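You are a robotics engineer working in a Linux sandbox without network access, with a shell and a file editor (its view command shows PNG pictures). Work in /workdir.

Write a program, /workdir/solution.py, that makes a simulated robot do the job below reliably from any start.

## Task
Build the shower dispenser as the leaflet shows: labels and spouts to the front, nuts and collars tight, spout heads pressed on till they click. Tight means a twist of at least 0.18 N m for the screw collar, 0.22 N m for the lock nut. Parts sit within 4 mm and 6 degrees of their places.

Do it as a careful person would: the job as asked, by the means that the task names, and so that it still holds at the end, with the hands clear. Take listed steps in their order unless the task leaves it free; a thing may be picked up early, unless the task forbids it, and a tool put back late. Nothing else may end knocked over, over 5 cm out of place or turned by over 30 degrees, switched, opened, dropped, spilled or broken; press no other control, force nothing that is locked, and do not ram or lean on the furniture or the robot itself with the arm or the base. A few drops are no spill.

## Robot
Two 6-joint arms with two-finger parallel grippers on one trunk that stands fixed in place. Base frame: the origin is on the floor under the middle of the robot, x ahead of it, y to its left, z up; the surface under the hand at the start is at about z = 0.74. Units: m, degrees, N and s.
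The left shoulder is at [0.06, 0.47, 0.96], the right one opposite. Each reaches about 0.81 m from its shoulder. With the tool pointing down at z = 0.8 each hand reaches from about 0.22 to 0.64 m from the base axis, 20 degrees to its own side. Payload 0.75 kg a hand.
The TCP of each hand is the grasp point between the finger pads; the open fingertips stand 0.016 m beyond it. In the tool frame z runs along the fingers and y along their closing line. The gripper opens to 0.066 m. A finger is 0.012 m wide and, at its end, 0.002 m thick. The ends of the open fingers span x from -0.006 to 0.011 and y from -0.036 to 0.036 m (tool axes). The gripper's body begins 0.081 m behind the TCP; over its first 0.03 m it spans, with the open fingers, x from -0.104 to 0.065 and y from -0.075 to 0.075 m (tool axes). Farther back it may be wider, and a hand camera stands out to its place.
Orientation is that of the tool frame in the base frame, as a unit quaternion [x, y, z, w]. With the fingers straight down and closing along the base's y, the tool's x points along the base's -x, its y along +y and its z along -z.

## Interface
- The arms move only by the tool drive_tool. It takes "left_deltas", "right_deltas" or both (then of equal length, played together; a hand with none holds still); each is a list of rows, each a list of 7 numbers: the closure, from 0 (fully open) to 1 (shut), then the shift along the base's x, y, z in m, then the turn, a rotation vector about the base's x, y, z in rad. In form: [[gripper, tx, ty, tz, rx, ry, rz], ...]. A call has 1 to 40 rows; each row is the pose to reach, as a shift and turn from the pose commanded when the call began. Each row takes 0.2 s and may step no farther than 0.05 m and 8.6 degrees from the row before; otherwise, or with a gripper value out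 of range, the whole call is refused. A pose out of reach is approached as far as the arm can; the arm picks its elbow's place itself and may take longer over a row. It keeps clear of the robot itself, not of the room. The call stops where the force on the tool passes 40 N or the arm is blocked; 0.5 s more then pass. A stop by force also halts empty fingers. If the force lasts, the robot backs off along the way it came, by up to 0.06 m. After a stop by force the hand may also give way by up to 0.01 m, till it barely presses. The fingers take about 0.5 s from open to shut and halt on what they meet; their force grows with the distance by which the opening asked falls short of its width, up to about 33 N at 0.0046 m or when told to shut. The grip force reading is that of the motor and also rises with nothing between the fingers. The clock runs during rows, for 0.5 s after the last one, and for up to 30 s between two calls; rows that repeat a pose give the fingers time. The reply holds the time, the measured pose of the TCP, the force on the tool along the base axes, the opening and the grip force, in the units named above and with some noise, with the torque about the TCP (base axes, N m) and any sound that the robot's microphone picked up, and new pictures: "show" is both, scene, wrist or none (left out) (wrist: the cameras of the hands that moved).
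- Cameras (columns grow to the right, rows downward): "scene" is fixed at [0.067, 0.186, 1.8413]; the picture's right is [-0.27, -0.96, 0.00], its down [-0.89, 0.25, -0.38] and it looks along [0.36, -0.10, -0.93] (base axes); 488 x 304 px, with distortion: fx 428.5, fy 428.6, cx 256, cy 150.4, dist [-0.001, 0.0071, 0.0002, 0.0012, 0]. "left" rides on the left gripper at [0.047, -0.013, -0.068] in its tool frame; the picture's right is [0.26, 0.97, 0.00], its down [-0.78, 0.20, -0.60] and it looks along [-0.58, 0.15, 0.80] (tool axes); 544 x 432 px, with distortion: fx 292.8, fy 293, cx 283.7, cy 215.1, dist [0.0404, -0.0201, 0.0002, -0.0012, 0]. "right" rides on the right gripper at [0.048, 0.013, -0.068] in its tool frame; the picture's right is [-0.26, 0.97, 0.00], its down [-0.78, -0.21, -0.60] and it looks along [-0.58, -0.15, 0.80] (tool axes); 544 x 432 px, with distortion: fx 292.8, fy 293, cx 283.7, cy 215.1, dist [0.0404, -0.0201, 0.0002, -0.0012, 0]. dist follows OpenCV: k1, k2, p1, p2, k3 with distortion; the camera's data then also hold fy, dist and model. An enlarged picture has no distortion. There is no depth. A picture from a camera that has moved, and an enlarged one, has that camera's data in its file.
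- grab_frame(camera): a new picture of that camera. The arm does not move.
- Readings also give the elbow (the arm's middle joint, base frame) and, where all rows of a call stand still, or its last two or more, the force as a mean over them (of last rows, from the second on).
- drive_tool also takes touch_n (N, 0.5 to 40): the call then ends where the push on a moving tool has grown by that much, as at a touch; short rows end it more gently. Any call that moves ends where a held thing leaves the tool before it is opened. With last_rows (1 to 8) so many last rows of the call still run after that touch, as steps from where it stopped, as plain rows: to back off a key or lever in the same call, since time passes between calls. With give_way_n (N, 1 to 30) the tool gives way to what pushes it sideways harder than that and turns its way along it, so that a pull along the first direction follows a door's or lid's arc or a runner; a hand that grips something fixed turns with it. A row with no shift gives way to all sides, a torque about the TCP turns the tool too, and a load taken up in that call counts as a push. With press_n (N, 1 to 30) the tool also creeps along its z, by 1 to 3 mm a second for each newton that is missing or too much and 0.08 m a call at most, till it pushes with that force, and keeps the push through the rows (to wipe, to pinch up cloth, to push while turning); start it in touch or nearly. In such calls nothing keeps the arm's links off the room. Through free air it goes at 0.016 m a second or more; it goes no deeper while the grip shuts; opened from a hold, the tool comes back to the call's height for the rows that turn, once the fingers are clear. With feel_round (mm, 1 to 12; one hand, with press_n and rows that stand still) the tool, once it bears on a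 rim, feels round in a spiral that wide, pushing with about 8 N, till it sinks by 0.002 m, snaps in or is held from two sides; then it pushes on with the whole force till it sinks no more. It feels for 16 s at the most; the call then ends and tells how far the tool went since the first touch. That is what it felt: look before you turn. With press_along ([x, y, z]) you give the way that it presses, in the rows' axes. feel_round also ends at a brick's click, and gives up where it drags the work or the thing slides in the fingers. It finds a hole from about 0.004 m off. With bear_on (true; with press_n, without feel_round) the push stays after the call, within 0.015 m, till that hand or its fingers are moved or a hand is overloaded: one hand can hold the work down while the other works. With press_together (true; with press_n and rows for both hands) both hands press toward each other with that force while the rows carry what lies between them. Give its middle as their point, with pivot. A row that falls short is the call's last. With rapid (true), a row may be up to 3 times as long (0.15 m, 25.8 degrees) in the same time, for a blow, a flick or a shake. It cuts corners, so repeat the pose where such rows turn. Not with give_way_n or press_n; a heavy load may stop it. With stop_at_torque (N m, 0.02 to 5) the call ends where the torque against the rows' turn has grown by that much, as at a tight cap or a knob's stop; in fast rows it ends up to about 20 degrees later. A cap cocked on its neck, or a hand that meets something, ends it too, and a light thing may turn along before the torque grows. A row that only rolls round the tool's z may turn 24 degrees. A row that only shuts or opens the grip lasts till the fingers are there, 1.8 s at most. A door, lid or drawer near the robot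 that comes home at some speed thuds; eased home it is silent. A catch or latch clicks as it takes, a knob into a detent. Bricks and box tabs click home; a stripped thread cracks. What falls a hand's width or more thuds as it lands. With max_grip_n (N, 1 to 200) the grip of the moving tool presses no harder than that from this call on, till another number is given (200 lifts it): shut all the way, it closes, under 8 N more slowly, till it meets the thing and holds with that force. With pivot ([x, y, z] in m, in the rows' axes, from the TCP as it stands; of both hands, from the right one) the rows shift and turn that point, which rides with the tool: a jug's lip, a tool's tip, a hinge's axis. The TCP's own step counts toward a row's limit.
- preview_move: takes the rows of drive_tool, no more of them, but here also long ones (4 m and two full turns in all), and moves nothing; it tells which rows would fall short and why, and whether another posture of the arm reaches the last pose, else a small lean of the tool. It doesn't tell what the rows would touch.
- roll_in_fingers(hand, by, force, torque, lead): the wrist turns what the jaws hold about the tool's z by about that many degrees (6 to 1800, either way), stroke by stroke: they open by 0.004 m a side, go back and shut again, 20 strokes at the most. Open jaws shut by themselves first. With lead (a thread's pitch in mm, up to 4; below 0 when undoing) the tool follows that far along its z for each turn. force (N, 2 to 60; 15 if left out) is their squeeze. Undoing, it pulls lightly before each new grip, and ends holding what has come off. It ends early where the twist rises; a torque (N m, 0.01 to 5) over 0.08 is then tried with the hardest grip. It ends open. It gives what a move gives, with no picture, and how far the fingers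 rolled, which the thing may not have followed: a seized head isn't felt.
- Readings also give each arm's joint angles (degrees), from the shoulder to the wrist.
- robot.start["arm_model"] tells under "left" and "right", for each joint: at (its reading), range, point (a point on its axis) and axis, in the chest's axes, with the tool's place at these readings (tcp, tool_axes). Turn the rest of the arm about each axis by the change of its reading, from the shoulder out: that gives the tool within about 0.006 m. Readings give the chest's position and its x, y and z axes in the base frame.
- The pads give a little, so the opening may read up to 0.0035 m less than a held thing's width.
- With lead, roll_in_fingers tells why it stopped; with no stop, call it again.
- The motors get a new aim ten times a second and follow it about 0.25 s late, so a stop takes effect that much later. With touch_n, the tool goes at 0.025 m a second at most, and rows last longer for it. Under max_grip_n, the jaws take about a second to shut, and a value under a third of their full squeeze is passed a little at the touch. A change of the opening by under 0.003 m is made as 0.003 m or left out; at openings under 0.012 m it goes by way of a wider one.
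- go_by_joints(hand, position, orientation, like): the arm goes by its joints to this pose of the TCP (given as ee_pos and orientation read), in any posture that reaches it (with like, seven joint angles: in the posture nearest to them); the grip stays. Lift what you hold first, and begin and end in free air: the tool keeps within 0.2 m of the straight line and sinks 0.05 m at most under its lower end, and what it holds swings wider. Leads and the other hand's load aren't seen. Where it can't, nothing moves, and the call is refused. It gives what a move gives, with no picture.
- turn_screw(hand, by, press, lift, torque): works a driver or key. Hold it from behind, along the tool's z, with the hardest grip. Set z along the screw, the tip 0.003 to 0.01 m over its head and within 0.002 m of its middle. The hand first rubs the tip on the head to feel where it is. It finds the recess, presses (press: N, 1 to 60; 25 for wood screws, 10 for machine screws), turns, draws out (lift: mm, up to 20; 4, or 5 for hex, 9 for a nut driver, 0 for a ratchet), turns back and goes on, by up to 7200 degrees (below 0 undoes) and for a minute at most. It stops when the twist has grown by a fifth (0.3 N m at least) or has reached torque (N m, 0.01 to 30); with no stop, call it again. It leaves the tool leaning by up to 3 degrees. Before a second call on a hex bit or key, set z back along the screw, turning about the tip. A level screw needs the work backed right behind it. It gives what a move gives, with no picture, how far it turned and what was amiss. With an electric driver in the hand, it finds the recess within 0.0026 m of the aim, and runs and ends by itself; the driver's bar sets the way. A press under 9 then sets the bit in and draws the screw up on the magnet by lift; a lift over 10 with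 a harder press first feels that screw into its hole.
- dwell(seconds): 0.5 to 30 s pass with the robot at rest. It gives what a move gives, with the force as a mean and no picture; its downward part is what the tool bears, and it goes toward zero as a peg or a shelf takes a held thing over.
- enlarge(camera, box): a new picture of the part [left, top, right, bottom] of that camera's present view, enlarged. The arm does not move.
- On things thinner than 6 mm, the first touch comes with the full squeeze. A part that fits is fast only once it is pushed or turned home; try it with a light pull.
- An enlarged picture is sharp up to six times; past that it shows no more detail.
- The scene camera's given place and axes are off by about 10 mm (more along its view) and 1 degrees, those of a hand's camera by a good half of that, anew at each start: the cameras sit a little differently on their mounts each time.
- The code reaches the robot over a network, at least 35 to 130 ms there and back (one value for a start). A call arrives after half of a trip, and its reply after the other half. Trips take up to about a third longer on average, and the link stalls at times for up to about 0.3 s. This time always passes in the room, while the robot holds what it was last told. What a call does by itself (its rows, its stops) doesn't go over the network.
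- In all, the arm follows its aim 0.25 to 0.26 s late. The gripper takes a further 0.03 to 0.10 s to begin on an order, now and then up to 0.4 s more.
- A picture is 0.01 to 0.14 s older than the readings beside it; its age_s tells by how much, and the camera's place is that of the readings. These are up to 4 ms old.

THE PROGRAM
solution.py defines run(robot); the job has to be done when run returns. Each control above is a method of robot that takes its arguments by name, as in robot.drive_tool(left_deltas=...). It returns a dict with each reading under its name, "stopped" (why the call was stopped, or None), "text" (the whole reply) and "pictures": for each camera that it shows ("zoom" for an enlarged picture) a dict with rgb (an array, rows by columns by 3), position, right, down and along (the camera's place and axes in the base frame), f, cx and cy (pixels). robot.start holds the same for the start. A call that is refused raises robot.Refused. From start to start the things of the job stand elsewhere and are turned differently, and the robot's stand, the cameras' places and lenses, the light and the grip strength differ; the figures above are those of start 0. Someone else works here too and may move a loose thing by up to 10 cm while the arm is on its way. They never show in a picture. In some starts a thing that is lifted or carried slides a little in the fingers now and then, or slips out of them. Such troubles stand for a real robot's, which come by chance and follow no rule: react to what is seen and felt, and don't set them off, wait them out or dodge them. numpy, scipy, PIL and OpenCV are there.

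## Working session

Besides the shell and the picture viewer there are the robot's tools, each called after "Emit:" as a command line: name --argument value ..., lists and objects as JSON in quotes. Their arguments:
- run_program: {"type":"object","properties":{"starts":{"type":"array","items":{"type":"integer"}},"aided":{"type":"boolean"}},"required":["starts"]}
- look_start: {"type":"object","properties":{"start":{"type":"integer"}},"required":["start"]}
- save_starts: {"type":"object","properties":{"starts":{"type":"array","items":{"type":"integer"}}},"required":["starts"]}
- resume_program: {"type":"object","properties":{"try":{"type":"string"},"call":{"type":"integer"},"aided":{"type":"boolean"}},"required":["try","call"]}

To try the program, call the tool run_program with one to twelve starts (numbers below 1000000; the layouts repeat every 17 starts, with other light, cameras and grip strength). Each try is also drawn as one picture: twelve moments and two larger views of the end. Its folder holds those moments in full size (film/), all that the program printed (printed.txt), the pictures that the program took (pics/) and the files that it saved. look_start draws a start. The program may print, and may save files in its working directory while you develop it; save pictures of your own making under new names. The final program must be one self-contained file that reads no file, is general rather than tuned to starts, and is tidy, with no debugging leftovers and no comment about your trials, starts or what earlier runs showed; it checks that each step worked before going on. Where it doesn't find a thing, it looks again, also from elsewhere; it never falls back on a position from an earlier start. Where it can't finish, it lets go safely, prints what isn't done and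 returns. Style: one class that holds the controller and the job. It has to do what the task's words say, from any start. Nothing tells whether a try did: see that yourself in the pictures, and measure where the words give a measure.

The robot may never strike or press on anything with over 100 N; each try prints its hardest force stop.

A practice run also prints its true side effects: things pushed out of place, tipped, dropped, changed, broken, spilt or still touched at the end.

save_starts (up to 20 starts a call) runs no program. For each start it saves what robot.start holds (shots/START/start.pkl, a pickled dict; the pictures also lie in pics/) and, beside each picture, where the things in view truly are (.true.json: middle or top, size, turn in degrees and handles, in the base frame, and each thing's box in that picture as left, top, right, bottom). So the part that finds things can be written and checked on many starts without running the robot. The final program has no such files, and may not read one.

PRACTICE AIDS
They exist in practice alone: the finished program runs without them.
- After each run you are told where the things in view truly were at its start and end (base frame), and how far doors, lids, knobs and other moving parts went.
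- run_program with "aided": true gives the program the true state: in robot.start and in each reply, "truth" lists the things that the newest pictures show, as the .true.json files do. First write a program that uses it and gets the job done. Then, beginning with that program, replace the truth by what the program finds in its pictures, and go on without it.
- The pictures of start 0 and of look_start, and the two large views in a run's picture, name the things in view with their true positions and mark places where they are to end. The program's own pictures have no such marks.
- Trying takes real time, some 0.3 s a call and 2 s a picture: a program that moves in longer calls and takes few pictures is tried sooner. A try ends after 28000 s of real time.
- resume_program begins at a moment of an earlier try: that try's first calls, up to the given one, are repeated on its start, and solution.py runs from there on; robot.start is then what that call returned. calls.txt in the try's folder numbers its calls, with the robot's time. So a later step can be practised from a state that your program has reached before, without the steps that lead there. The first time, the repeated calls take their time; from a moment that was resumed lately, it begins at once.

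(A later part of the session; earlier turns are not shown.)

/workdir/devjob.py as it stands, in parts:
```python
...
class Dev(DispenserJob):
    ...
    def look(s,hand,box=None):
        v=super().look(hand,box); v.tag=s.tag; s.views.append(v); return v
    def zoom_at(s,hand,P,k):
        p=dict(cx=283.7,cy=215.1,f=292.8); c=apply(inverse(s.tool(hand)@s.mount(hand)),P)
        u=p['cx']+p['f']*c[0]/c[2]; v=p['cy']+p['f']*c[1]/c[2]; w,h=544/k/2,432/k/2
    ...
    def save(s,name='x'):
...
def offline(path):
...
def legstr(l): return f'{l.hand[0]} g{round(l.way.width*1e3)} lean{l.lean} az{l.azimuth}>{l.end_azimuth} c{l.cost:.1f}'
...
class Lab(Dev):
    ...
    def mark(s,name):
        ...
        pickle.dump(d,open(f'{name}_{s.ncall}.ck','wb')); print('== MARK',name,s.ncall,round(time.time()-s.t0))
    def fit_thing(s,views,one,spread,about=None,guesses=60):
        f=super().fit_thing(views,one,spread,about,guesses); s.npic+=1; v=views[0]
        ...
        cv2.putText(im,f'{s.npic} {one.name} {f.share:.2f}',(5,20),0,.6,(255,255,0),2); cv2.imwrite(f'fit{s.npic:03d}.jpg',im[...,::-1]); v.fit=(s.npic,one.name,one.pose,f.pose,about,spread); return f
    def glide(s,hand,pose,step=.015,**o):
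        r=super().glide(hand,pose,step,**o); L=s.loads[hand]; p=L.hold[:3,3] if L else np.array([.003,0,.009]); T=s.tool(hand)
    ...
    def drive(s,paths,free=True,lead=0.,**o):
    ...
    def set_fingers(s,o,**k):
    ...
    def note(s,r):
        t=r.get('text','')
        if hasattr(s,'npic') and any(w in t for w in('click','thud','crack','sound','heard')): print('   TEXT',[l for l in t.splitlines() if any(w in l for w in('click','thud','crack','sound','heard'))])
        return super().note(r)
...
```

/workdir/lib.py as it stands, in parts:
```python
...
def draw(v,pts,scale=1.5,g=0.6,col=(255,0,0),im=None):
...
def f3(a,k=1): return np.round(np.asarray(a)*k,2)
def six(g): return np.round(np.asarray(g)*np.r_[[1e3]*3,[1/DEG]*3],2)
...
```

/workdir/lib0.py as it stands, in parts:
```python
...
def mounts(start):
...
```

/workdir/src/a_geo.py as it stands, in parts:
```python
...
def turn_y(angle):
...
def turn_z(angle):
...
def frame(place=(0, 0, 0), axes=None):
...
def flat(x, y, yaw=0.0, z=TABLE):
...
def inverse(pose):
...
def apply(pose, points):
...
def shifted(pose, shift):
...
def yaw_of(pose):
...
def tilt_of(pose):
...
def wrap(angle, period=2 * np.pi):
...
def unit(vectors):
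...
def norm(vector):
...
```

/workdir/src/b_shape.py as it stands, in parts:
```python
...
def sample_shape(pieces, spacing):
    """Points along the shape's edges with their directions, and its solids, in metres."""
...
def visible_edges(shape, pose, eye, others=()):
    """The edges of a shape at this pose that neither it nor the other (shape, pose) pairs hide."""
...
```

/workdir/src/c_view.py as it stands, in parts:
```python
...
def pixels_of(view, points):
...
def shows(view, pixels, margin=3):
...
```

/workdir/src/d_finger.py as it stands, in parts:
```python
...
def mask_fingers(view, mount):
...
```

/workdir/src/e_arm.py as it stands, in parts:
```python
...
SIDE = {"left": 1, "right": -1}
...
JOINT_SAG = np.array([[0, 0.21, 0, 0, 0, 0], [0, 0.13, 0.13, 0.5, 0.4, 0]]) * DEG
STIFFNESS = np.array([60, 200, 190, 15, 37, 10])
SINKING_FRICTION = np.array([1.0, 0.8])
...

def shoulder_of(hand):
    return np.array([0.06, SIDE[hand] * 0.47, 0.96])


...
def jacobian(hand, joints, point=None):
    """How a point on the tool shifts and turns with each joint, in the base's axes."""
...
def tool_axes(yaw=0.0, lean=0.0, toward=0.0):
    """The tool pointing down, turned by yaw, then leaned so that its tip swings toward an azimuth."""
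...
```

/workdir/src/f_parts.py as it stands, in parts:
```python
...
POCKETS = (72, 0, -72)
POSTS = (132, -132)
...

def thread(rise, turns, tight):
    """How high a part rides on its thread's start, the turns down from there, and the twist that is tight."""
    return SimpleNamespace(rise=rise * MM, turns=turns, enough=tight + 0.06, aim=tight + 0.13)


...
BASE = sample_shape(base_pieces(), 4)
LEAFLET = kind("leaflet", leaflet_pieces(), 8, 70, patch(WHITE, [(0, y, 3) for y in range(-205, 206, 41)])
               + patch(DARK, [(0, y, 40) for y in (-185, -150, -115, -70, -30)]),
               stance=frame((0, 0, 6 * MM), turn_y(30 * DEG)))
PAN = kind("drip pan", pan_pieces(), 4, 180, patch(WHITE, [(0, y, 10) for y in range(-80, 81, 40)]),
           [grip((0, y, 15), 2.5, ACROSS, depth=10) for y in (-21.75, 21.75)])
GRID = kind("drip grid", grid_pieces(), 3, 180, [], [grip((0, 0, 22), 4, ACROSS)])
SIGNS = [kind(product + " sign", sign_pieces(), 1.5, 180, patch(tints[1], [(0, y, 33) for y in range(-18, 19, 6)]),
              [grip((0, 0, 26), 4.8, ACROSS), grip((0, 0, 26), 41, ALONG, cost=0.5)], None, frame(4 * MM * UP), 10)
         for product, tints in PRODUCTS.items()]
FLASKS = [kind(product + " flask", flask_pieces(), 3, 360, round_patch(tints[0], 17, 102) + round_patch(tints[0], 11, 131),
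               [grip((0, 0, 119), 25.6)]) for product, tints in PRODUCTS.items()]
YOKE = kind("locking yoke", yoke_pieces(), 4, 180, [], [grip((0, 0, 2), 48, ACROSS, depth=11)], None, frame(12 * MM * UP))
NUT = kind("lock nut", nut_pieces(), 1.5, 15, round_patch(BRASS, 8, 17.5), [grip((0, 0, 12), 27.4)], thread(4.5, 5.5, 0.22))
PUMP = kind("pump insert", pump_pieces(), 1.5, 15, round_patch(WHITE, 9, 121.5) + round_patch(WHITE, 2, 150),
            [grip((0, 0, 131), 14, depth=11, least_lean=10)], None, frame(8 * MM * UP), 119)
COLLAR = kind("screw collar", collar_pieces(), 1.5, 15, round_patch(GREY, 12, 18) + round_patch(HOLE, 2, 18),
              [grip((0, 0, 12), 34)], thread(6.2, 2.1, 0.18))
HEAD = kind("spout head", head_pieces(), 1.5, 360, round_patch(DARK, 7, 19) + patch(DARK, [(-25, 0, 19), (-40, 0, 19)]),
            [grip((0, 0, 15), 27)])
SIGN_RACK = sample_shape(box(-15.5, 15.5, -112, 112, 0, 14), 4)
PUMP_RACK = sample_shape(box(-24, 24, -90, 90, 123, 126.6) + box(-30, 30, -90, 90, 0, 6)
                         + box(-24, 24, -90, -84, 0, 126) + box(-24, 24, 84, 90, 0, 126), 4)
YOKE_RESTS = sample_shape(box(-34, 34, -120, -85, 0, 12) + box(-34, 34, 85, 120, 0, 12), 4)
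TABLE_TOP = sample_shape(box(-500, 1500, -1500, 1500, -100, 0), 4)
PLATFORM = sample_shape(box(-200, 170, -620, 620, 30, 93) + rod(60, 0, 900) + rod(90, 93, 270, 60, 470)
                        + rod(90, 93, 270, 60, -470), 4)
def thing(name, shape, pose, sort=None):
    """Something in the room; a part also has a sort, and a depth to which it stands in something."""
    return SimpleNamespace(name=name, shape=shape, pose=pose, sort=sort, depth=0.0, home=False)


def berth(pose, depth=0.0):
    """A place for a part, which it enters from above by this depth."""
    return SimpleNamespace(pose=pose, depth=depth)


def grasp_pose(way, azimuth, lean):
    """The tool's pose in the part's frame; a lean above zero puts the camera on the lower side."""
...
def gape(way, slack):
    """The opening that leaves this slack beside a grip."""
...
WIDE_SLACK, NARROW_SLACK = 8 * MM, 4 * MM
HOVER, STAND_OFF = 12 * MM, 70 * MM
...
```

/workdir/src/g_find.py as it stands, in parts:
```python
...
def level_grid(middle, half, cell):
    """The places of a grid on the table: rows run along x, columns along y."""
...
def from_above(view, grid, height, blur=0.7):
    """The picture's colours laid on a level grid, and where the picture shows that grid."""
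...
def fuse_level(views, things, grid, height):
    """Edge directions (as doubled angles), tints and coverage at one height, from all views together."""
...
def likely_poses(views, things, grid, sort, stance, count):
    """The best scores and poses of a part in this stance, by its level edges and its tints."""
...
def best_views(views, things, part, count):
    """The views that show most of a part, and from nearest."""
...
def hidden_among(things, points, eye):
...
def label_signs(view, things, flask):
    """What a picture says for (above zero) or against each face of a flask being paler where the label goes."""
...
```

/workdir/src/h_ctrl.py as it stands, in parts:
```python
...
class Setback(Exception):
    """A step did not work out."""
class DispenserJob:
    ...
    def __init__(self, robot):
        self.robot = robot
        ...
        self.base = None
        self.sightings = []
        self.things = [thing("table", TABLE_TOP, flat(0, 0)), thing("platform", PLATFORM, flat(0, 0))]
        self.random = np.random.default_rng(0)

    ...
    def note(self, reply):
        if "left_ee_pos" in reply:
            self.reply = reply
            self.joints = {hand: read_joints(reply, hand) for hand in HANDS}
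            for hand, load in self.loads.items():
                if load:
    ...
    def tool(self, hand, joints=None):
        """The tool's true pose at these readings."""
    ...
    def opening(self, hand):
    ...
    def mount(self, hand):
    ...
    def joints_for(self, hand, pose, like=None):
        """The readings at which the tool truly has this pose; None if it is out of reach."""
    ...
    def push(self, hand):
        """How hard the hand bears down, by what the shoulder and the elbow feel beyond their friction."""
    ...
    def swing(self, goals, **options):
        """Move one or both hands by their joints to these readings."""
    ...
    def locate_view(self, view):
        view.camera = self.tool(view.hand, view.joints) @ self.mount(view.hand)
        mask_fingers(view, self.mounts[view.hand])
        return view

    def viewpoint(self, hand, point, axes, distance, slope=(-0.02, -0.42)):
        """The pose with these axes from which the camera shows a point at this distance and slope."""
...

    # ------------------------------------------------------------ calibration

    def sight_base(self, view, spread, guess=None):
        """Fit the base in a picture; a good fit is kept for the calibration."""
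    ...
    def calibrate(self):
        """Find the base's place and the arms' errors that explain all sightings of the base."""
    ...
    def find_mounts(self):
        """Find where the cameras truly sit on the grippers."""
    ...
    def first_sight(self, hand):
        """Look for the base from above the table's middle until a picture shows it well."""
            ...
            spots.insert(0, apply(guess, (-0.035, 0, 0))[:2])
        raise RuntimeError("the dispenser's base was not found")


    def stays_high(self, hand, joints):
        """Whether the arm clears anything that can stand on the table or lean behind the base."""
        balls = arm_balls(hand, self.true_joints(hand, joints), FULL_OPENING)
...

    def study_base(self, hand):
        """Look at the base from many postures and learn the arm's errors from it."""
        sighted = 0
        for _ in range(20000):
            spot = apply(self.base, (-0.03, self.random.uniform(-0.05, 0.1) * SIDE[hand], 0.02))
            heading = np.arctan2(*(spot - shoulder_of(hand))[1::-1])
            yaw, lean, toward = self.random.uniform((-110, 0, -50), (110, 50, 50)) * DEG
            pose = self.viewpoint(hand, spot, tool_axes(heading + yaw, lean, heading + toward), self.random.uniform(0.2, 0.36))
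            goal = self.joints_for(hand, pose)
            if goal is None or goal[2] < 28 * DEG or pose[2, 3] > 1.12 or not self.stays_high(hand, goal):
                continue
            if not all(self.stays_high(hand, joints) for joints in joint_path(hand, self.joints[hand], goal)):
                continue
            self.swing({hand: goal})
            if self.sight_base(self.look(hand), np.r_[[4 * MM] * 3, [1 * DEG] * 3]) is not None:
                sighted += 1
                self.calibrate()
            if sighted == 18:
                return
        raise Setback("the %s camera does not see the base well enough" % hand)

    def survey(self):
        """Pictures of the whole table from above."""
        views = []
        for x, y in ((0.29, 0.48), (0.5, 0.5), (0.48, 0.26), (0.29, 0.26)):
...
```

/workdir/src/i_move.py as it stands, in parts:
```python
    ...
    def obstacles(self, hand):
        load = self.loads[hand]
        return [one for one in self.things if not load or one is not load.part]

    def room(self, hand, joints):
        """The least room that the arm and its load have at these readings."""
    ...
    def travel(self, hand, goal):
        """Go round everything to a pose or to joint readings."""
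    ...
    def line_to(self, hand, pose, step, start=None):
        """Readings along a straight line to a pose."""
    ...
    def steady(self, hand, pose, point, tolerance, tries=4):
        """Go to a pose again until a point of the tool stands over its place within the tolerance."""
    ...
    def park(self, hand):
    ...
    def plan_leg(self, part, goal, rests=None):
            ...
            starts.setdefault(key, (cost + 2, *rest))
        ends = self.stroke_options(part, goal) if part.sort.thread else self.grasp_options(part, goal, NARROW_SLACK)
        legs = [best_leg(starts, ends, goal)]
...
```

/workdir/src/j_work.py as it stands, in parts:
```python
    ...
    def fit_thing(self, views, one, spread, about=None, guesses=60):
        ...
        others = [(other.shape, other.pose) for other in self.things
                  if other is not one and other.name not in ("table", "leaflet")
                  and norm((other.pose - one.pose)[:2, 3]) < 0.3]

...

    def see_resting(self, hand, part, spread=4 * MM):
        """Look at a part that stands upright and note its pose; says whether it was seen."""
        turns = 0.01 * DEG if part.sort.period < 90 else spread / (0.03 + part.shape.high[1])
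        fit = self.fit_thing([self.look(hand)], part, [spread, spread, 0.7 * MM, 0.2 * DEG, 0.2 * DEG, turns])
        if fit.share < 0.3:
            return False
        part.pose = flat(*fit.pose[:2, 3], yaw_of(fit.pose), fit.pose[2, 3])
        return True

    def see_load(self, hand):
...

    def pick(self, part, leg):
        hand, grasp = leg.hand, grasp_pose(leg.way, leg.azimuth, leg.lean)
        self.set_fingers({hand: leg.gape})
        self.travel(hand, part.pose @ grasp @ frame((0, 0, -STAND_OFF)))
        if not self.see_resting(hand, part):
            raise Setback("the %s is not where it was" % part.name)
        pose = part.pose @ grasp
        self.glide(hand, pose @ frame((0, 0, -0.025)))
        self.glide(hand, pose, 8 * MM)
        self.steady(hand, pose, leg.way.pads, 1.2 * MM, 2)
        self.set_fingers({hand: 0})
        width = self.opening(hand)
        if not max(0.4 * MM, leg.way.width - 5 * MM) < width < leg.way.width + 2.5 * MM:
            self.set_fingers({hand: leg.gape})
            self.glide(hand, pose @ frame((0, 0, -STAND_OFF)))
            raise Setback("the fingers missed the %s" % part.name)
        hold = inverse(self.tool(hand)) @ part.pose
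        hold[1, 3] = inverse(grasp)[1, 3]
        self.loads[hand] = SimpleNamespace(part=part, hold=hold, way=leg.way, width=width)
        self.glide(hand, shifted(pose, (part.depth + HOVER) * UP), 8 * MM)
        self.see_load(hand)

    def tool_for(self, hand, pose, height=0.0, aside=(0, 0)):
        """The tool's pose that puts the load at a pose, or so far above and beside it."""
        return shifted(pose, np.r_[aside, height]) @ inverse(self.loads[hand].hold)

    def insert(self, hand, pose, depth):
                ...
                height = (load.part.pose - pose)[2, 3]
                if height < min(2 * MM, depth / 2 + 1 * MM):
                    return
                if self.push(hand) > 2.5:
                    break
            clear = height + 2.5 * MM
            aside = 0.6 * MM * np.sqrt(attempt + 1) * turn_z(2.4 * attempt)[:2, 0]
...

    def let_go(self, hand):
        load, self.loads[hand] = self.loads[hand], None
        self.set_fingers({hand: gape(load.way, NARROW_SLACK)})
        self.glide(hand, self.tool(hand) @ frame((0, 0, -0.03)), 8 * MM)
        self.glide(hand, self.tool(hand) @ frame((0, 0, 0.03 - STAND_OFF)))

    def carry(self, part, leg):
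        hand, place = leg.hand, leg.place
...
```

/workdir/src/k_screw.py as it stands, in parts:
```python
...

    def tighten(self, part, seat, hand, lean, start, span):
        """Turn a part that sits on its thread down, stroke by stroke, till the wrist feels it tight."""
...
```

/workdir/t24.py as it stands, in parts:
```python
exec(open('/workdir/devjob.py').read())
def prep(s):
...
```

```bash
cd /workdir && python - <<'E'
s=open('src/h_ctrl.py').read()
s=s.replace('''        self.sightings = []
''','''        self.sightings, self.sounds, self.whites = [], [], {}
''').replace('''        self.random = np''','''        self.unknown = [thing("anything on the table", TABLE_LOAD, flat(0, 0))]
        self.random = np''')
s=s.replace('''            self.reply = reply
''','''            self.reply = reply
            self.sounds += [reply["heard"]] if reply.get("heard") else []
''')
s=s.replace('''        mask_fingers(view, self.mounts[view.hand])
        return view
''','''        view.white = self.whites.get(view.hand)
        mask_fingers(view, self.mounts[view.hand])
        return view
''')
s=s.replace('''    # ------------------------------------------------------------ calibration
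''','''    def peer(self, spot, hands=HANDS, side=None):
        """A picture of a spot from some free place, as nearly as can be from a side if one is given."""
        goals = []
        for _ in range(4000):
            hand = hands[self.random.integers(len(hands))]
            heading = np.arctan2(*(spot - shoulder_of(hand))[1::-1])
            yaw, lean, toward = self.random.uniform((-110, 0, -50), (110, 50, 50)) * DEG
            axes = tool_axes(heading + yaw, lean, heading + toward)
            pose = self.viewpoint(hand, spot, axes, self.random.uniform(0.2, 0.42))
            goal, eye = self.joints_for(hand, pose), (pose @ self.mount(hand))[:3, 3]
            if goal is None or goal[2] < 28 * DEG or pose[2, 3] > 1.12 or self.room(hand, goal) < 0.02:
                continue
            if not hidden_among(self.things, (spot + 0.04 * unit(eye - spot))[None], eye)[0]:
                goals.append((0 if side is None else unit(eye - spot) @ side, hand, goal))
            if len(goals) == (1 if side is None else 60):
                break
        if not goals:
            raise Setback("no place to look from")
        _, hand, goal = max(goals, key=lambda each: each[0])
        self.park(other_hand(hand))
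        self.travel(hand, goal)
        return self.look(hand)

    # ------------------------------------------------------------ calibration
''')
a=s.index('\n    def stays_high')
s=s[:a]+'''    def study_base(self, hand):
        """Look at the base from many postures and learn the arm's errors from it; gives the pictures."""
        views = []
        for _ in range(45):
            view = self.peer(apply(self.base, (-0.03, self.random.uniform(-0.05, 0.1) * SIDE[hand], 0.02)), [hand])
            if self.sight_base(view, np.r_[[4 * MM] * 3, [1 * DEG] * 3]) is not None:
                views.append(view)
                self.calibrate()
            if len(views) == 18:
                return views
        raise Setback("the %s camera does not see the base well enough" % hand)

    def get_ready(self):
        """Learn the cameras' mounts, the arms' errors and the base's place; gives pictures taken on the way."""
        self.find_mounts()
        views = []
        for hand in HANDS:
            self.first_sight(hand)
            self.unknown[1:] = [thing("anything behind the base", BACKDROP, self.base @ frame((0.07, 0, 0), turn_y(30 * DEG)))]
            views += self.study_base(hand)[::2]
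            self.park(hand)
        self.things.append(thing("base", BASE, self.base))
        return [self.locate_view(view) for view in views]
'''
s=s.replace('raise RuntimeError("the dispenser','raise Setback("the dispenser')
open('src/h_ctrl.py','w').write(s)

s=open('src/e_arm.py').read()
s=s.replace('''def shoulder_of''','''def other_hand(hand):
    return HANDS[1 - HANDS.index(hand)]


def shoulder_of''').replace('STIFFNESS = np.array([60, 200, 190, 15, 37, 10])','STIFFNESS = np.array([200, 200, 200, 60, 60, 60])')
open('src/e_arm.py','w').write(s)

s=open('src/f_parts.py').read()
s=s.replace('''PLATFORM = ''','''TABLE_LOAD = sample_shape(box(170, 1500, -1500, 1500, 0, 165), 4)
BACKDROP = sample_shape(box(0, 200, -350, 350, 0, 310), 4)
PLATFORM = ''')
s=s.replace('''def thread(rise, turns, tight):
    """How high a part rides on its thread's start, the turns down from there, and the twist that is tight."""
    return SimpleNamespace(rise=rise * MM, turns=turns,''','''def thread(turns, tight):
    """The turns from a thread's start down to its seat, and the twist that is tight."""
    return SimpleNamespace(turns=turns,''').replace('thread(4.5, 5.5, 0.22)','thread(5.5, 0.22)').replace('thread(6.2, 2.1, 0.18)','thread(2.1, 0.18)')
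s=s.replace('''def berth(pose, depth=0.0):
    """A place for a part, which it enters from above by this depth."""
    return SimpleNamespace(pose=pose, depth=depth)''','''def berth(pose, depth=0.0, rise=0.0):
    """A place that a part enters from above by a depth, of which the last rise is screwed or pressed."""
    return SimpleNamespace(pose=pose, depth=depth, rise=rise)''')
open('src/f_parts.py','w').write(s)

s=open('src/i_move.py').read()
s=s.replace('''        return [one for one in self.things if not load or one is not load.part]''','''        return [one for one in self.things + self.unknown if not load or one is not load.part]''')
s=s.replace('''        ends = self.stroke_options(part, goal) if part.sort.thread else self.grasp_options(part, goal, NARROW_SLACK)''','''        ends = self.stroke_options(part, goal) if part.sort.thread else self.grasp_options(part, goal, NARROW_SLACK)''')
open('src/i_move.py','w').write(s)

s=open('src/j_work.py').read()
s=s.replace('''                  if other is not one and other.name not in ("table", "leaflet")
''','''                  if other is not one and other.name != "table"
''')
a=s.index('    def pick('); b=s.index('    def tool_for')
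s=s[:a]+'''    def pick(self, part, leg):
        hand, grasp = leg.hand, grasp_pose(leg.way, leg.azimuth, leg.lean)
        if part.shape.high[1] > 0.05:
            self.see_resting(self.peer(part.pose[:3, 3], [hand], UP), part)
        self.set_fingers({hand: leg.gape})
        self.travel(hand, part.pose @ grasp @ frame((0, 0, -STAND_OFF)))
        self.see_resting(self.look(hand), part)
        self.glide(hand, part.pose @ grasp @ frame((0, 0, -0.028)))
        self.see_resting(self.look(hand), part, 2 * MM)
        pose = part.pose @ grasp
        self.glide(hand, pose, 8 * MM)
        self.steady(hand, pose, leg.way.pads, 1.2 * MM, 2)
        if gap(self.tool(hand), pose)[2] > 4 * MM:
            raise Setback("the fingers do not get round the %s" % part.name)
        self.set_fingers({hand: 0})
        width = self.opening(hand)
        if not max(0.4 * MM, leg.way.width - 5 * MM) < width < leg.way.width + 2.5 * MM:
            raise Setback("the fingers missed the %s" % part.name)
        hold = inverse(self.tool(hand)) @ part.pose
        hold[1, 3] = inverse(grasp)[1, 3]
        self.loads[hand] = SimpleNamespace(part=part, hold=hold, way=leg.way, width=width, origin=berth(part.pose, part.depth))
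        self.glide(hand, shifted(pose, (part.depth + HOVER) * UP), 8 * MM)
        self.see_load(hand)

'''+s[b:]
s=s.replace('''    def see_resting(self, hand, part, spread=4 * MM):
        """Look at a part that stands upright and note its pose; says whether it was seen."""
        turns = 0.01 * DEG if part.sort.period < 90 else spread / (0.03 + part.shape.high[1])
        fit = self.fit_thing([self.look(hand)], part, [spread, spread, 0.7 * MM, 0.2 * DEG, 0.2 * DEG, turns])
        if fit.share < 0.3:
            return False
        part.pose = flat(*fit.pose[:2, 3], yaw_of(fit.pose), fit.pose[2, 3])
        return True
''','''    def see_resting(self, view, part, spread=4 * MM, rise=0.7 * MM):
        """Note the pose of a part that stands upright about where it is thought to be."""
        turns = 0.01 * DEG if part.sort.period < 90 else spread / (0.03 + part.shape.high[1])
        fit = self.fit_thing([view], part, [spread, spread, rise, 0.2 * DEG, 0.2 * DEG, turns])
        if fit.share < 0.3:
            raise Setback("the %s is not where it was" % part.name)
        part.pose = flat(*fit.pose[:2, 3], yaw_of(fit.pose), fit.pose[2, 3])
''')
s=s.replace('''                if height < min(2 * MM, depth / 2 + 1 * MM):
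                    return
                if self.push(hand) > 2.5:
                    break
''','''                touches = self.push(hand) > 2.5
                if height < (min(3.5 * MM, 0.6 * depth or 1) if touches else 1.5 * MM):
                    return
                if touches:
                    break
''')
a=s.index('    def carry(')
s=s[:a]+'''    def press_on(self, hand, pose):
        """Press the load down, harder and harder, until it clicks."""
        for force in range(7, 26, 3):
            if "snap" in self.sounds:
                return
            goal = self.line_to(hand, self.tool_for(hand, pose), 1)[-1]
            lead = -force * jacobian(hand, goal, pose[:3, 3])[2] / STIFFNESS
            self.drive({hand: [goal] * 3}, free=False, lead=lead)
        if "snap" not in self.sounds:
            raise Setback("the %s does not click" % self.loads[hand].part.name)

    def carry(self, part, leg):
        """Take a part to the leg's place, fasten it there if it is to be, and look how it sits."""
        hand, place = leg.hand, leg.place
        self.park(other_hand(hand))
        self.pick(part, leg)
        pose = place.pose @ frame(axes=turn_z((leg.end_azimuth - leg.azimuth) * DEG))
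        self.travel(hand, self.tool_for(hand, pose, place.depth + HOVER))
        self.see_load(hand)
        self.sounds.clear()
        self.insert(hand, shifted(pose, place.rise * UP), place.depth - place.rise)
        if place.rise and part.sort.thread:
            self.screw_on(part, leg)
        elif place.rise:
            self.press_on(hand, pose)
        self.let_go(hand, part.sort.grips[0] if leg.way is None else leg.way)
        part.pose, part.depth = pose, place.depth
        self.see_resting(self.look(hand), part, 2 * MM, 1.5 * MM)
'''
s=s.replace('''part.sort.grips[0] if leg.way is None else leg.way''','leg.way')
s=s.replace('''    def let_go(self, hand):
        load, self.loads[hand] = self.loads[hand], None
        self.set_fingers({hand: gape(load.way, NARROW_SLACK)})
''','''    def let_go(self, hand, way):
        self.loads[hand] = None
        self.set_fingers({hand: gape(way, NARROW_SLACK)})
''')
open('src/j_work.py','w').write(s)

s=open('src/k_screw.py').read()
a=s.index('    def tighten(')
s=s[:a]+'''    def screw_on(self, part, leg):
        """Start the load on its thread, then turn it down stroke by stroke till the wrist feels it tight."""
        hand, way, place, start = leg.hand, leg.way, leg.place, leg.end_azimuth
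        grasp, thread = grasp_pose(way, 0, leg.lean), part.sort.thread
        held = frame(axes=turn_z(-leg.azimuth * DEG)) @ inverse(self.loads[hand].hold)
        azimuth = start - leg.span
        self.twist(hand, shifted(place.pose, (place.rise - 3 * MM) * UP), held, start, azimuth)
        self.loads[hand] = None
        idle, best, seated, turned = [], 0.0, False, 0.0
        while turned < 1.6 * thread.turns * 360 + 720:
            turned += start - azimuth
            part.pose = pose = shifted(place.pose, place.rise * max(0.0, 1 - turned / 360 / thread.turns) * UP)
            self.set_fingers({hand: gape(way, NARROW_SLACK)}, max_grip_n=200)
            self.twist(hand, pose, grasp, azimuth, start)
            self.steady(hand, pose @ grasp_pose(way, start, leg.lean), way.pads, (0.8 if seated else 2) * MM, 3)
            self.set_fingers({hand: 0}, max_grip_n=200 if seated else 16)
            if self.opening(hand) < way.width - 6 * MM:
                raise Setback("the fingers missed the %s" % part.name)
            if seated:
                twists = [0.0]
                for azimuth in range(start - 4, start - min(leg.span, 60) - 1, -4):
                    twists.append(self.twist(hand, pose, grasp, azimuth + 4, azimuth) - np.median(idle or [0.2]))
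                    if twists[-1] > thread.aim and twists[-2] > thread.enough or self.opening(hand) < way.width - 6 * MM:
                        break
                print("   tight", np.round(twists, 2))
                held_twist = np.minimum(twists[1:], twists[:-1]).max()
                if held_twist > thread.enough and (max(twists) > thread.aim or best > thread.enough):
                    return
                best, seated = held_twist, max(twists) > 0.12
            else:
                torque = self.twist(hand, pose, grasp, start, start - leg.span, stop_at_torque=0.12)
                azimuth = yaw_of(inverse(pose) @ self.tool(hand) @ inverse(grasp)) / DEG
                azimuth = start - leg.span / 2 + wrap(azimuth - start + leg.span / 2, 360)
                seated = bool(self.reply["stopped"])
                idle += [] if seated else [torque]
                print("   run", round(start - azimuth), round(torque, 2), self.opening(hand), self.reply["stopped"])
        raise Setback("the %s does not come tight" % part.name)
'''
open('src/k_screw.py','w').write(s)

open('src/l_stock.py','w').write('''    # ------------------------------------------------------------ taking stock

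    def survey(self):
        """Pictures of the table's two ends from above; they also tell each camera's colour cast."""
        views = []
        for x, y, lean in ((0.25, 0.5, -12), (0.39, 0.55, 0), (0.52, 0.52, 0), (0.62, 0.4, 15), (0.48, 0.26, 0),
                           (0.36, 0.28, 0), (0.25, 0.26, -15)):
            poses = {hand: frame((x, SIDE[hand] * y, 1.08), tool_axes(0, lean * DEG)) for hand in HANDS}
            self.swing({hand: self.joints_for(hand, pose) for hand, pose in poses.items()})
            views += [self.look(hand) for hand in HANDS]
        grid = level_grid(self.base[:2, 3] - (0.03, 0), (0.22, 0.6), 0.01)
        for hand in HANDS:
            maps = [from_above(view, grid, TABLE) for view in views if view.hand == hand]
            self.whites[hand] = np.median(np.concatenate([picture[seen] for picture, seen in maps]), 0)
        return views

    def candidates(self, part, views, grid, stances):
        """The likeliest poses of a part, each fitted to the pictures that show it best."""
        others, fits = [one for one in self.things if one is not part], []
        along = 2 * MM + 0.05 * part.shape.high[1]
        spread = [2 * MM, along, 0.7 * MM, 0.1 * DEG, 0.1 * DEG, 1 * MM / part.shape.high[1] if part.sort.period > 60 else 1e-4]
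        for stance in stances:
            for score, part.pose in likely_poses(views, others, grid, part.sort, stance, 3):
                fit = self.fit_thing(best_views(views, others, part, 4), part, spread, part.pose @ inverse(stance))
                fit.worth = score * fit.share * (fit.share > 0.36)
                fits.append(fit)
        return sorted(fits, key=lambda fit: -fit.worth)

    def find(self, part, views, grid, stances):
        """Find a part on a piece of the table; in doubt, look at the likely places and at those least seen."""
        for attempt in range(9):
            fits = self.candidates(part, views, grid, stances)
            if fits[0].worth > 0.13 - 0.01 * attempt:
                part.pose = fits[0].pose
                return
            if attempt % 2:
                cover = cv2.blur(fuse_level(views, [], grid, TABLE + 0.02)[2], (25, 25))
                cover = cover + self.random.uniform(0, 0.02, cover.shape) + (grid[..., 0] < 0.2)
                spot = np.r_[grid.reshape(-1, 2)[cover.argmin()], TABLE]
            else:
                spot = apply(fits[attempt // 2 % len(fits)].pose, part.shape.high * UP)
            try:
                views.append(self.peer(spot, side=None if attempt else UP))
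            except Setback as trouble:
                print(trouble)
        raise Setback("the %s was not found" % part.name)

    def read_label(self, flask, views):
        """Take the face of a flask that most likely bears the label as its front; says whether that is sure."""
        flask.faces = flask.faces + sum(label_signs(view, self.things, flask) for view in views)
        face = flask.faces.argmax()
        flask.pose, flask.faces = flask.pose @ frame(axes=turn_z(face * np.pi / 2)), np.roll(flask.faces, -face)
        return flask.faces[0] - flask.faces[1:].max() > 0.2

    def take_stock(self, views):
        """Find the leaflet, every part and the racks that some of them stand in."""
        views = [self.locate_view(view) for view in views + self.survey()]
        table = level_grid((0.51, 0), (0.34, 0.7), CELL)
        behind = level_grid(self.base[:2, 3] + (0.2, 0), (0.16, 0.4), CELL)
        for sort in [LEAFLET] + FLASKS + [PUMP] * 3 + [YOKE, PAN, GRID] + SIGNS + [HEAD] * 3 + [NUT] * 2 + [COLLAR] * 3:
            part = thing(sort.name, sort.shape, None, sort)
            self.find(part, views, behind if sort is LEAFLET else table, [sort.stance])
            part.depth = sort.depth
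            self.things.append(part)
        for shape, sorts in ((SIGN_RACK, SIGNS), (PUMP_RACK, [PUMP]), (YOKE_RESTS, [YOKE])):
            places = np.array([part.pose[:2, 3] for part in self.parts(*sorts)])
            along = np.linalg.svd(places - places.mean(0))[2][0] if len(places) > 1 else self.parts(*sorts)[0].pose[:2, 1]
            self.things.append(thing("rack", shape, flat(*places.mean(0), np.arctan2(-along[0], along[1]))))
        self.unknown = []
        for flask in self.parts(*FLASKS):
            flask.faces = np.zeros(4)
            if not self.read_label(flask, views):
                self.read_label(flask, [self.peer(apply(flask.pose, 0.06 * UP), side=-flask.pose[:3, 0])])

    def parts(self, *sorts):
        return [one for sort in sorts for one in self.things if one.sort is sort]
''')

open('src/m_job.py','w').write('''    # ------------------------------------------------------------ the job

    def seat(self, x, y, z, depth, rise=0.0):
        """A place on the base, given in millimetres."""
        return berth(self.base @ frame(np.array([x, y, z]) * MM), depth * MM, rise * MM)

    def steps(self):
        """The leaflet's steps in their order: a sort of part, its seat, and rests for a change of grasp."""
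        slots = [self.seat(-42, y, 22, 14) for y in POCKETS]
        necks = [self.seat(0, y, 18.4, 119) for y in POCKETS]
        yield PAN, self.seat(-80.1, 0, 6, 6), None
        yield GRID, self.seat(-80.1, 0, 10, 14), None
        for sort, slot in zip(SIGNS, slots):
            yield sort, slot, slots
        for sort, y in zip(FLASKS, POCKETS):
            yield sort, self.seat(0, y, 6, 30), None
        yield YOKE, self.seat(0, 0, 112.3, 25), None
        for y in POSTS:
            yield NUT, self.seat(0, y, 116.3, 9.5, 4.5), None
        for neck in necks:
            yield PUMP, neck, necks
        for y in POCKETS:
            yield COLLAR, self.seat(0, y, 124, 46.3, 6.2), None
        for y in POCKETS:
            yield HEAD, self.seat(0, y, 160.3, 10.5, 4.7), None

    def sits(self, part, seat):
        """Whether a part was last seen well within the tolerances of its seat."""
        miss = gap(seat.pose, part.pose)
        return (norm(miss[:3]) < 3.5 * MM and norm(miss[3:5]) < 4 * DEG
                and (part.sort.period < 90 or abs(wrap(miss[5], part.sort.period * DEG)) < 4 * DEG))

    def next_leg(self, parts, seat, rests):
        """Of like parts, the one that is best brought toward a seat now, with the leg to do it."""
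        plans = []
        for part in parts:
            free = rests and [rest for rest in rests if rest is not seat and not any(
                norm((one.pose - rest.pose)[:3, 3]) < 0.01 for one in self.things)]
            try:
                plans.append((part, self.plan_leg(part, seat, free)))
            except Setback:
                if part is parts[-1] and not plans:
                    raise
        return min(plans, key=lambda plan: plan[1].cost)

    def fit(self, sort, seat, rests):
        """Bring a part of this sort into its seat, and start over where a step does not work out."""
        parts = [part for part in self.parts(sort) if not part.home]
        for _ in range(8):
            part, leg = self.next_leg(parts, seat, rests)
            parts = [part]
            try:
                self.carry(part, leg)
                if leg.place is seat and any(sort is flask for flask in FLASKS) and part.faces[0] < 0.3:
                    self.read_label(part, [self.peer(apply(part.pose, 0.06 * UP), side=-part.pose[:3, 0])])
            except Setback as trouble:
                print("Setback:", trouble)
                self.recover(part, leg)
                continue
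            if leg.place is seat and self.sits(part, seat):
                part.home = True
                return
        raise Setback("the %s could not be fitted" % sort.name)

    def put_back(self, hand):
        """Return the load to where it came from."""
        load = self.loads[hand]
        self.glide(hand, shifted(self.tool(hand), HOVER * UP), 8 * MM)
        self.travel(hand, self.tool_for(hand, load.origin.pose, load.origin.depth + HOVER))
        self.see_load(hand)
        self.insert(hand, load.origin.pose, load.origin.depth)
        self.let_go(hand, load.way)

    def recover(self, part, leg):
        """Free the hand and find the part anew."""
        hand = leg.hand
        if self.loads[hand] and self.opening(hand) > self.loads[hand].width - 1.5 * MM:
            self.put_back(hand)
        else:
            self.let_go(hand, leg.way)
        last = part.pose
        self.things.remove(part)
        self.unknown = [thing("anything near", NEAR_LOAD, flat(*last[:2, 3]))]
        spot = np.r_[last[:2, 3], TABLE]
        views = [self.peer(spot + shift, side=UP) for shift in ((-0.07, 0, 0), (0.07, 0, 0))]
        stances = [frame((last[2, 3] - TABLE) * UP)] + [np.eye(4)] * (last[2, 3] > TABLE + 3 * MM)
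        self.find(part, views, level_grid(last[:2, 3], (0.16, 0.16), CELL), stances)
        if norm((part.pose - last)[:3, 3]) > 0.01:
            part.depth, part.faces = 0.0, np.zeros(4)
        self.things.append(part)
        self.unknown = []

    def build(self):
        self.take_stock(self.get_ready())
        for step in self.steps():
            self.fit(*step)
        for hand in HANDS:
            self.park(hand)
''')
s=open('src/f_parts.py').read()
s=s.replace('''BACKDROP = ''','''NEAR_LOAD = sample_shape(rod(130, 0, 135), 4)
BACKDROP = ''').replace('depth=0.0, home=False)','depth=0.0, home=False, faces=np.zeros(4))')
open('src/f_parts.py','w').write(s)
s=open('src/l_stock.py').read().replace('            flask.faces = np.zeros(4)\n',''); open('src/l_stock.py','w').write(s)
s=open('src/m_job.py').read().replace('self.things.remove(part)','self.things = [one for one in self.things if one is not part]'); open('src/m_job.py','w').write(s)
E
python - <<'E'
s=open('/workdir/devjob.py').read()
a=s.index('    def fit_thing(s,views'); b=s.index('    def glide(s')
s=s[:a]+'''    quiet=False
    def candidates(s,*a):
        s.quiet=True; F=super().candidates(*a); s.quiet=False; P=F[0].pose
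        print(' cand',a[0].name,[f'{f.worth:.2f}/{f.share:.2f}' for f in F],f3(P[:3,3],1e3),round(yaw_of(P)/DEG),round(tilt_of(P)/DEG)); return F
    def fit_thing(s,views,one,spread,about=None,guesses=60):
        f=super().fit_thing(views,one,spread,about,guesses)
        if s.quiet: return f
        s.npic+=1; v=views[0]
        print(f'  fit#{s.npic} {one.name} {"rest" if about is None else "held"} share {f.share:.2f} n{f.count}',six(f.values))
        px=pixels_of(v,apply(f.pose,visible_edges(one.shape,f.pose,v.camera[:3,3])[0])); im=draw(v,px[shows(v,px)],1,.6)[::-1,::-1].copy()
        cv2.putText(im,f'{s.npic} {one.name} {f.share:.2f}',(5,20),0,.6,(255,255,0),2); cv2.imwrite(f'fit{s.npic:03d}.jpg',im[...,::-1]); v.fit=(s.npic,one.name,one.pose,f.pose,about,spread); return f
    def carry(s,p,l):
        print('CARRY',p.name,legstr(l),'span',l.span,'call',s.robot.n,'to',f3(gap(s.base,l.place.pose)[:3],1e3)); super().carry(p,l); print(' RESULT',p.name,six(gap(l.place.pose,p.pose)))
    def read_label(s,f,V):
        r=super().read_label(f,V); print(' label',f.name,f3(f.faces),r); return r
    def take_stock(s,V):
        super().take_stock(V); s.mark('s00')
    def fit(s,k,seat,rests):
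        s.nstep=getattr(s,'nstep',0); super().fit(k,seat,rests); s.nstep+=1; s.mark('s%02d'%s.nstep)
    def go_on(s,last=99):
        for st in list(s.steps())[getattr(s,'nstep',0):last]: s.fit(*st)
'''+s[b:]
s=s.replace("v=super().look(hand,box); v.tag=s.tag; s.views.append(v); return v","""v=super().look(hand,box); v.tag=s.tag; s.views.append(v)
        if s.whites and len(s.views)>70: s.views[-12].blurred={}
        return v""")
s=s.replace("if hasattr(s,'npic') and any(w in t for w in('click','thud','crack','sound','heard')): print('   TEXT',[l for l in t.splitlines() if any(w in l for w in('click','thud','crack','sound','heard'))])","if r.get('heard'): print('   HEARD',r['heard'])\n        if r.get('stopped') and 'torque' not in r['stopped']: print('   STOPPED',r['stopped'])")
open('/workdir/devjob.py','w').write(s)
E
cat > solution.py <<'E'
exec(open('/workdir/devjob.py').read())
import traceback
def run(robot):
    j=Lab(robot)
    try: j.build()
    except Exception: print(traceback.format_exc())
    finally: j.save()
E
cat > t28.py <<'E'
exec(open('/workdir/devjob.py').read())
j=offline('runs/028_start18')
for x,y,lean in ((0.25, 0.5, -12), (0.39, 0.55, 0), (0.52, 0.52, 0), (0.62, 0.4, 15), (0.48, 0.26, 0),(0.36, 0.28, 0), (0.25, 0.26, -15)):
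    print(f3(j.joints_for('left',frame((x,y,1.08),tool_axes(0,lean*DEG)))/DEG))
E
python t28.py; grep -n "heard" -r runs/027_start0/log.txt | head -3
```

```text
[ -7.34 -23.9  110.81  -2.29 103.42  -7.96]
[-13.58  -3.92  90.86  -0.71  91.49 -13.95]
[ -6.16  22.3   55.19  -0.71 100.93  -6.53]
[ 7.89 39.97 26.06 -2.75 97.51  6.92]
[ 26.61  24.16  52.21  -0.7  102.04  26.24]
[32.39 -0.94 87.41 -0.7  91.96 32.02]
[ 41.03  -7.63  96.25   9.31 101.05  41.91]
32:   TEXT ['heard: snap']
33:10 [-3.76 -0.13  0.29  0.3   1.38 -0.21] push 9.298711439284302 [1.4, 0.7, 11.7] None heard: snap
```

```bash
cd /workdir && sed -i 's/(0.62, 0.4, 15)/(0.59, 0.4, 18)/' src/l_stock.py && python -c "exec(open('devjob.py').read())"
```

```text
(no output)
```

Emit:
run_program --starts '[0,18,20,26]'

```text
start 0: the program crashed; ended at 0 s after 0 calls; force stops 0; side effects: none; picture: runs/029_start0/film.png
truly, at the start (base frame, m): shampoo flask middle [0.588, 0.272, 0.805], turned -104.0 degrees; shampoo sign middle [0.489, 0.234, 0.761], turned -92.0 degrees; pump insert middle [0.506, -0.152, 0.824], turned -86.0 degrees; conditioner flask middle [0.513, 0.137, 0.805], turned -35.0 degrees; conditioner sign middle [0.495, 0.374, 0.761], turned -92.0 degrees; pump insert middle [0.51, -0.212, 0.824], turned -86.0 degrees; body wash flask middle [0.433, 0.513, 0.805], turned -67.0 degrees; body wash sign middle [0.492, 0.304, 0.761], turned -92.0 degrees; pump insert middle [0.514, -0.271, 0.824], turned -86.0 degrees; locking yoke middle [0.251, 0.011, 0.754], turned -93.0 degrees; drip pan middle [0.34, 0.317, 0.749], turned -92.0 degrees; drip grid middle [0.226, 0.327, 0.754], turned -77.0 degrees; screw collar middle [0.391, -0.139, 0.749], turned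 -87.0 degrees; spout head middle [0.311, -0.209, 0.751], turned -127.0 degrees; screw collar middle [0.4, -0.295, 0.749], turned -59.0 degrees; spout head middle [0.278, -0.281, 0.751], turned -98.0 degrees
truly, at the end (base frame, m): shampoo flask middle [0.588, 0.272, 0.805], turned -104.0 degrees; shampoo sign middle [0.489, 0.234, 0.761], turned -92.0 degrees; pump insert middle [0.506, -0.152, 0.824], turned -86.0 degrees; conditioner flask middle [0.513, 0.137, 0.805], turned -35.0 degrees; conditioner sign middle [0.495, 0.374, 0.761], turned -92.0 degrees; pump insert middle [0.51, -0.212, 0.824], turned -86.0 degrees; body wash flask middle [0.433, 0.513, 0.805], turned -67.0 degrees; body wash sign middle [0.492, 0.304, 0.761], turned -92.0 degrees; pump insert middle [0.514, -0.271, 0.824], turned -86.0 degrees; locking yoke middle [0.251, 0.011, 0.754], turned -93.0 degrees; drip pan middle [0.34, 0.317, 0.749], turned -92.0 degrees; drip grid middle [0.226, 0.327, 0.754], turned -77.0 degrees; screw collar middle [0.391, -0.139, 0.749], turned -87.0 degrees; spout head middle [0.311, -0.209, 0.751], turned -127.0 degrees; screw collar middle [0.4, -0.295, 0.749], turned -59.0 degrees; spout head middle [0.278, -0.281, 0.751], turned -98.0 degrees
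Traceback (most recent call last):
  File "solution.py", line 4, in run
    j=Lab(robot)
  File "<string>", line 49, in __init__
  File "<string>", line 5, in __init__
  File "SRC", line 954, in __init__
    self.note(robot.start)
    ~~~~~~~~~^^^^^^^^^^^^^
  File "<string>", line 92, in note
  File "SRC", line 974, in note
    self.sounds += [reply["heard"]] if reply.get("heard") else []
    ^^^^^^^^^^^
AttributeError: 'Lab' object has no attribute 'sounds'

start 18: the program crashed; ended at 0 s after 0 calls; force stops 0; side effects: none; picture: runs/029_start18/film.png
truly, at the start (base frame, m): shampoo flask middle [0.362, 0.068, 0.805], turned 87.0 degrees; shampoo sign middle [0.443, 0.12, 0.761], turned -90.0 degrees; pump insert middle [0.561, -0.366, 0.824], turned -85.0 degrees; conditioner flask middle [0.548, 0.096, 0.805], turned -109.0 degrees; conditioner sign middle [0.443, 0.26, 0.761], turned -90.0 degrees; pump insert middle [0.567, -0.426, 0.824], turned -85.0 degrees; body wash flask middle [0.564, -0.112, 0.805], turned 71.0 degrees; body wash sign middle [0.443, 0.19, 0.761], turned -90.0 degrees; pump insert middle [0.572, -0.486, 0.824], turned -85.0 degrees; locking yoke middle [0.292, -0.118, 0.754], turned -88.0 degrees; drip pan middle [0.353, 0.324, 0.749], turned -99.0 degrees; drip grid middle [0.269, 0.229, 0.754], turned -98.0 degrees; spout head middle [0.333, -0.342, 0.751], turned -108.0 degrees; screw collar middle [0.437, -0.363, 0.749], turned 94.0 degrees; spout head middle [0.326, -0.427, 0.751], turned 61.0 degrees; screw collar middle [0.459, -0.474, 0.749], turned -56.0 degrees
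truly, at the end (base frame, m): shampoo flask middle [0.362, 0.068, 0.805], turned 87.0 degrees; shampoo sign middle [0.443, 0.12, 0.761], turned -90.0 degrees; pump insert middle [0.561, -0.366, 0.824], turned -85.0 degrees; conditioner flask middle [0.548, 0.096, 0.805], turned -109.0 degrees; conditioner sign middle [0.443, 0.26, 0.761], turned -90.0 degrees; pump insert middle [0.567, -0.426, 0.824], turned -85.0 degrees; body wash flask middle [0.564, -0.112, 0.805], turned 71.0 degrees; body wash sign middle [0.443, 0.19, 0.761], turned -90.0 degrees; pump insert middle [0.572, -0.486, 0.824], turned -85.0 degrees; locking yoke middle [0.292, -0.118, 0.754], turned -88.0 degrees; drip pan middle [0.353, 0.324, 0.749], turned -99.0 degrees; drip grid middle [0.269, 0.229, 0.754], turned -98.0 degrees; spout head middle [0.333, -0.342, 0.751], turned -108.0 degrees; screw collar middle [0.437, -0.363, 0.749], turned 94.0 degrees; spout head middle [0.326, -0.427, 0.751], turned 61.0 degrees; screw collar middle [0.459, -0.474, 0.749], turned -56.0 degrees
Traceback (most recent call last):
  File "solution.py", line 4, in run
    j=Lab(robot)
  File "<string>", line 49, in __init__
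  File "<string>", line 5, in __init__
  File "SRC", line 954, in __init__
    self.note(robot.start)
    ~~~~~~~~~^^^^^^^^^^^^^
  File "<string>", line 92, in note
  File "SRC", line 974, in note
    self.sounds += [reply["heard"]] if reply.get("heard") else []
    ^^^^^^^^^^^
AttributeError: 'Lab' object has no attribute 'sounds'

start 20: the program crashed; ended at 0 s after 0 calls; force stops 0; side effects: none; picture: runs/029_start20/film.png
truly, at the start (base frame, m): shampoo flask middle [0.548, 0.217, 0.805], turned -81.0 degrees; shampoo sign middle [0.483, 0.18, 0.761], turned -86.0 degrees; pump insert middle [0.606, -0.324, 0.824], turned -86.0 degrees; conditioner flask middle [0.661, -0.129, 0.805], turned -84.0 degrees; conditioner sign middle [0.473, 0.319, 0.761], turned -86.0 degrees; pump insert middle [0.61, -0.384, 0.824], turned -86.0 degrees; body wash flask middle [0.637, 0.058, 0.805], turned 18.0 degrees; body wash sign middle [0.478, 0.249, 0.761], turned -86.0 degrees; pump insert middle [0.615, -0.444, 0.824], turned -86.0 degrees; locking yoke middle [0.331, -0.107, 0.754], turned -93.0 degrees; drip pan middle [0.407, 0.247, 0.749], turned -90.0 degrees; drip grid middle [0.334, 0.237, 0.754], turned -86.0 degrees; screw collar middle [0.597, -0.19, 0.749], turned -100.0 degrees; spout head middle [0.423, -0.308, 0.751], turned -94.0 degrees; screw collar middle [0.528, -0.319, 0.749], turned 123.0 degrees; spout head middle [0.473, -0.388, 0.751], turned -175.0 degrees
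truly, at the end (base frame, m): shampoo flask middle [0.548, 0.217, 0.805], turned -81.0 degrees; shampoo sign middle [0.483, 0.18, 0.761], turned -86.0 degrees; pump insert middle [0.606, -0.324, 0.824], turned -86.0 degrees; conditioner flask middle [0.661, -0.129, 0.805], turned -84.0 degrees; conditioner sign middle [0.473, 0.319, 0.761], turned -86.0 degrees; pump insert middle [0.61, -0.384, 0.824], turned -86.0 degrees; body wash flask middle [0.637, 0.058, 0.805], turned 18.0 degrees; body wash sign middle [0.478, 0.249, 0.761], turned -86.0 degrees; pump insert middle [0.615, -0.444, 0.824], turned -86.0 degrees; locking yoke middle [0.331, -0.107, 0.754], turned -93.0 degrees; drip pan middle [0.407, 0.247, 0.749], turned -90.0 degrees; drip grid middle [0.334, 0.237, 0.754], turned -86.0 degrees; screw collar middle [0.597, -0.19, 0.749], turned -100.0 degrees; spout head middle [0.423, -0.308, 0.751], turned -94.0 degrees; screw collar middle [0.528, -0.319, 0.749], turned 123.0 degrees; spout head middle [0.473, -0.388, 0.751], turned -175.0 degrees
Traceback (most recent call last):
  File "solution.py", line 4, in run
    j=Lab(robot)
  File "<string>", line 49, in __init__
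  File "<string>", line 5, in __init__
  File "SRC", line 954, in __init__
    self.note(robot.start)
    ~~~~~~~~~^^^^^^^^^^^^^
  File "<string>", line 92, in note
  File "SRC", line 974, in note
    self.sounds += [reply["heard"]] if reply.get("heard") else []
    ^^^^^^^^^^^
AttributeError: 'Lab' object has no attribute 'sounds'

start 26: the program crashed; ended at 0 s after 0 calls; force stops 0; side effects: none; picture: runs/029_start26/film.png
truly, at the start (base frame, m): shampoo flask middle [0.61, 0.414, 0.805], turned -147.0 degrees; shampoo sign middle [0.495, 0.262, 0.761], turned -97.0 degrees; pump insert middle [0.596, -0.165, 0.824], turned -102.0 degrees; conditioner flask middle [0.762, 0.247, 0.805], turned -129.0 degrees; conditioner sign middle [0.511, 0.401, 0.761], turned -97.0 degrees; pump insert middle [0.584, -0.223, 0.824], turned -102.0 degrees; body wash flask middle [0.467, 0.529, 0.805], turned 147.0 degrees; body wash sign middle [0.503, 0.331, 0.761], turned -97.0 degrees; pump insert middle [0.571, -0.282, 0.824], turned -102.0 degrees; locking yoke middle [0.318, 0.067, 0.754], turned -94.0 degrees; drip pan middle [0.417, 0.296, 0.749], turned -82.0 degrees; drip grid middle [0.32, 0.387, 0.754], turned -101.0 degrees; screw collar middle [0.396, -0.106, 0.749], turned -74.0 degrees; spout head middle [0.4, -0.22, 0.751], turned -83.0 degrees; screw collar middle [0.482, -0.198, 0.749], turned -79.0 degrees; spout head middle [0.484, -0.26, 0.751], turned -110.0 degrees
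truly, at the end (base frame, m): shampoo flask middle [0.61, 0.414, 0.805], turned -147.0 degrees; shampoo sign middle [0.495, 0.262, 0.761], turned -97.0 degrees; pump insert middle [0.596, -0.165, 0.824], turned -102.0 degrees; conditioner flask middle [0.762, 0.247, 0.805], turned -129.0 degrees; conditioner sign middle [0.511, 0.401, 0.761], turned -97.0 degrees; pump insert middle [0.584, -0.223, 0.824], turned -102.0 degrees; body wash flask middle [0.467, 0.529, 0.805], turned 147.0 degrees; body wash sign middle [0.503, 0.331, 0.761], turned -97.0 degrees; pump insert middle [0.571, -0.282, 0.824], turned -102.0 degrees; locking yoke middle [0.318, 0.067, 0.754], turned -94.0 degrees; drip pan middle [0.417, 0.296, 0.749], turned -82.0 degrees; drip grid middle [0.32, 0.387, 0.754], turned -101.0 degrees; screw collar middle [0.396, -0.106, 0.749], turned -74.0 degrees; spout head middle [0.4, -0.22, 0.751], turned -83.0 degrees; screw collar middle [0.482, -0.198, 0.749], turned -79.0 degrees; spout head middle [0.484, -0.26, 0.751], turned -110.0 degrees
Traceback (most recent call last):
  File "solution.py", line 4, in run
    j=Lab(robot)
  File "<string>", line 49, in __init__
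  File "<string>", line 5, in __init__
  File "SRC", line 954, in __init__
    self.note(robot.start)
    ~~~~~~~~~^^^^^^^^^^^^^
  File "<string>", line 92, in note
  File "SRC", line 974, in note
    self.sounds += [reply["heard"]] if reply.get("heard") else []
    ^^^^^^^^^^^
AttributeError: 'Lab' object has no attribute 'sounds'
```

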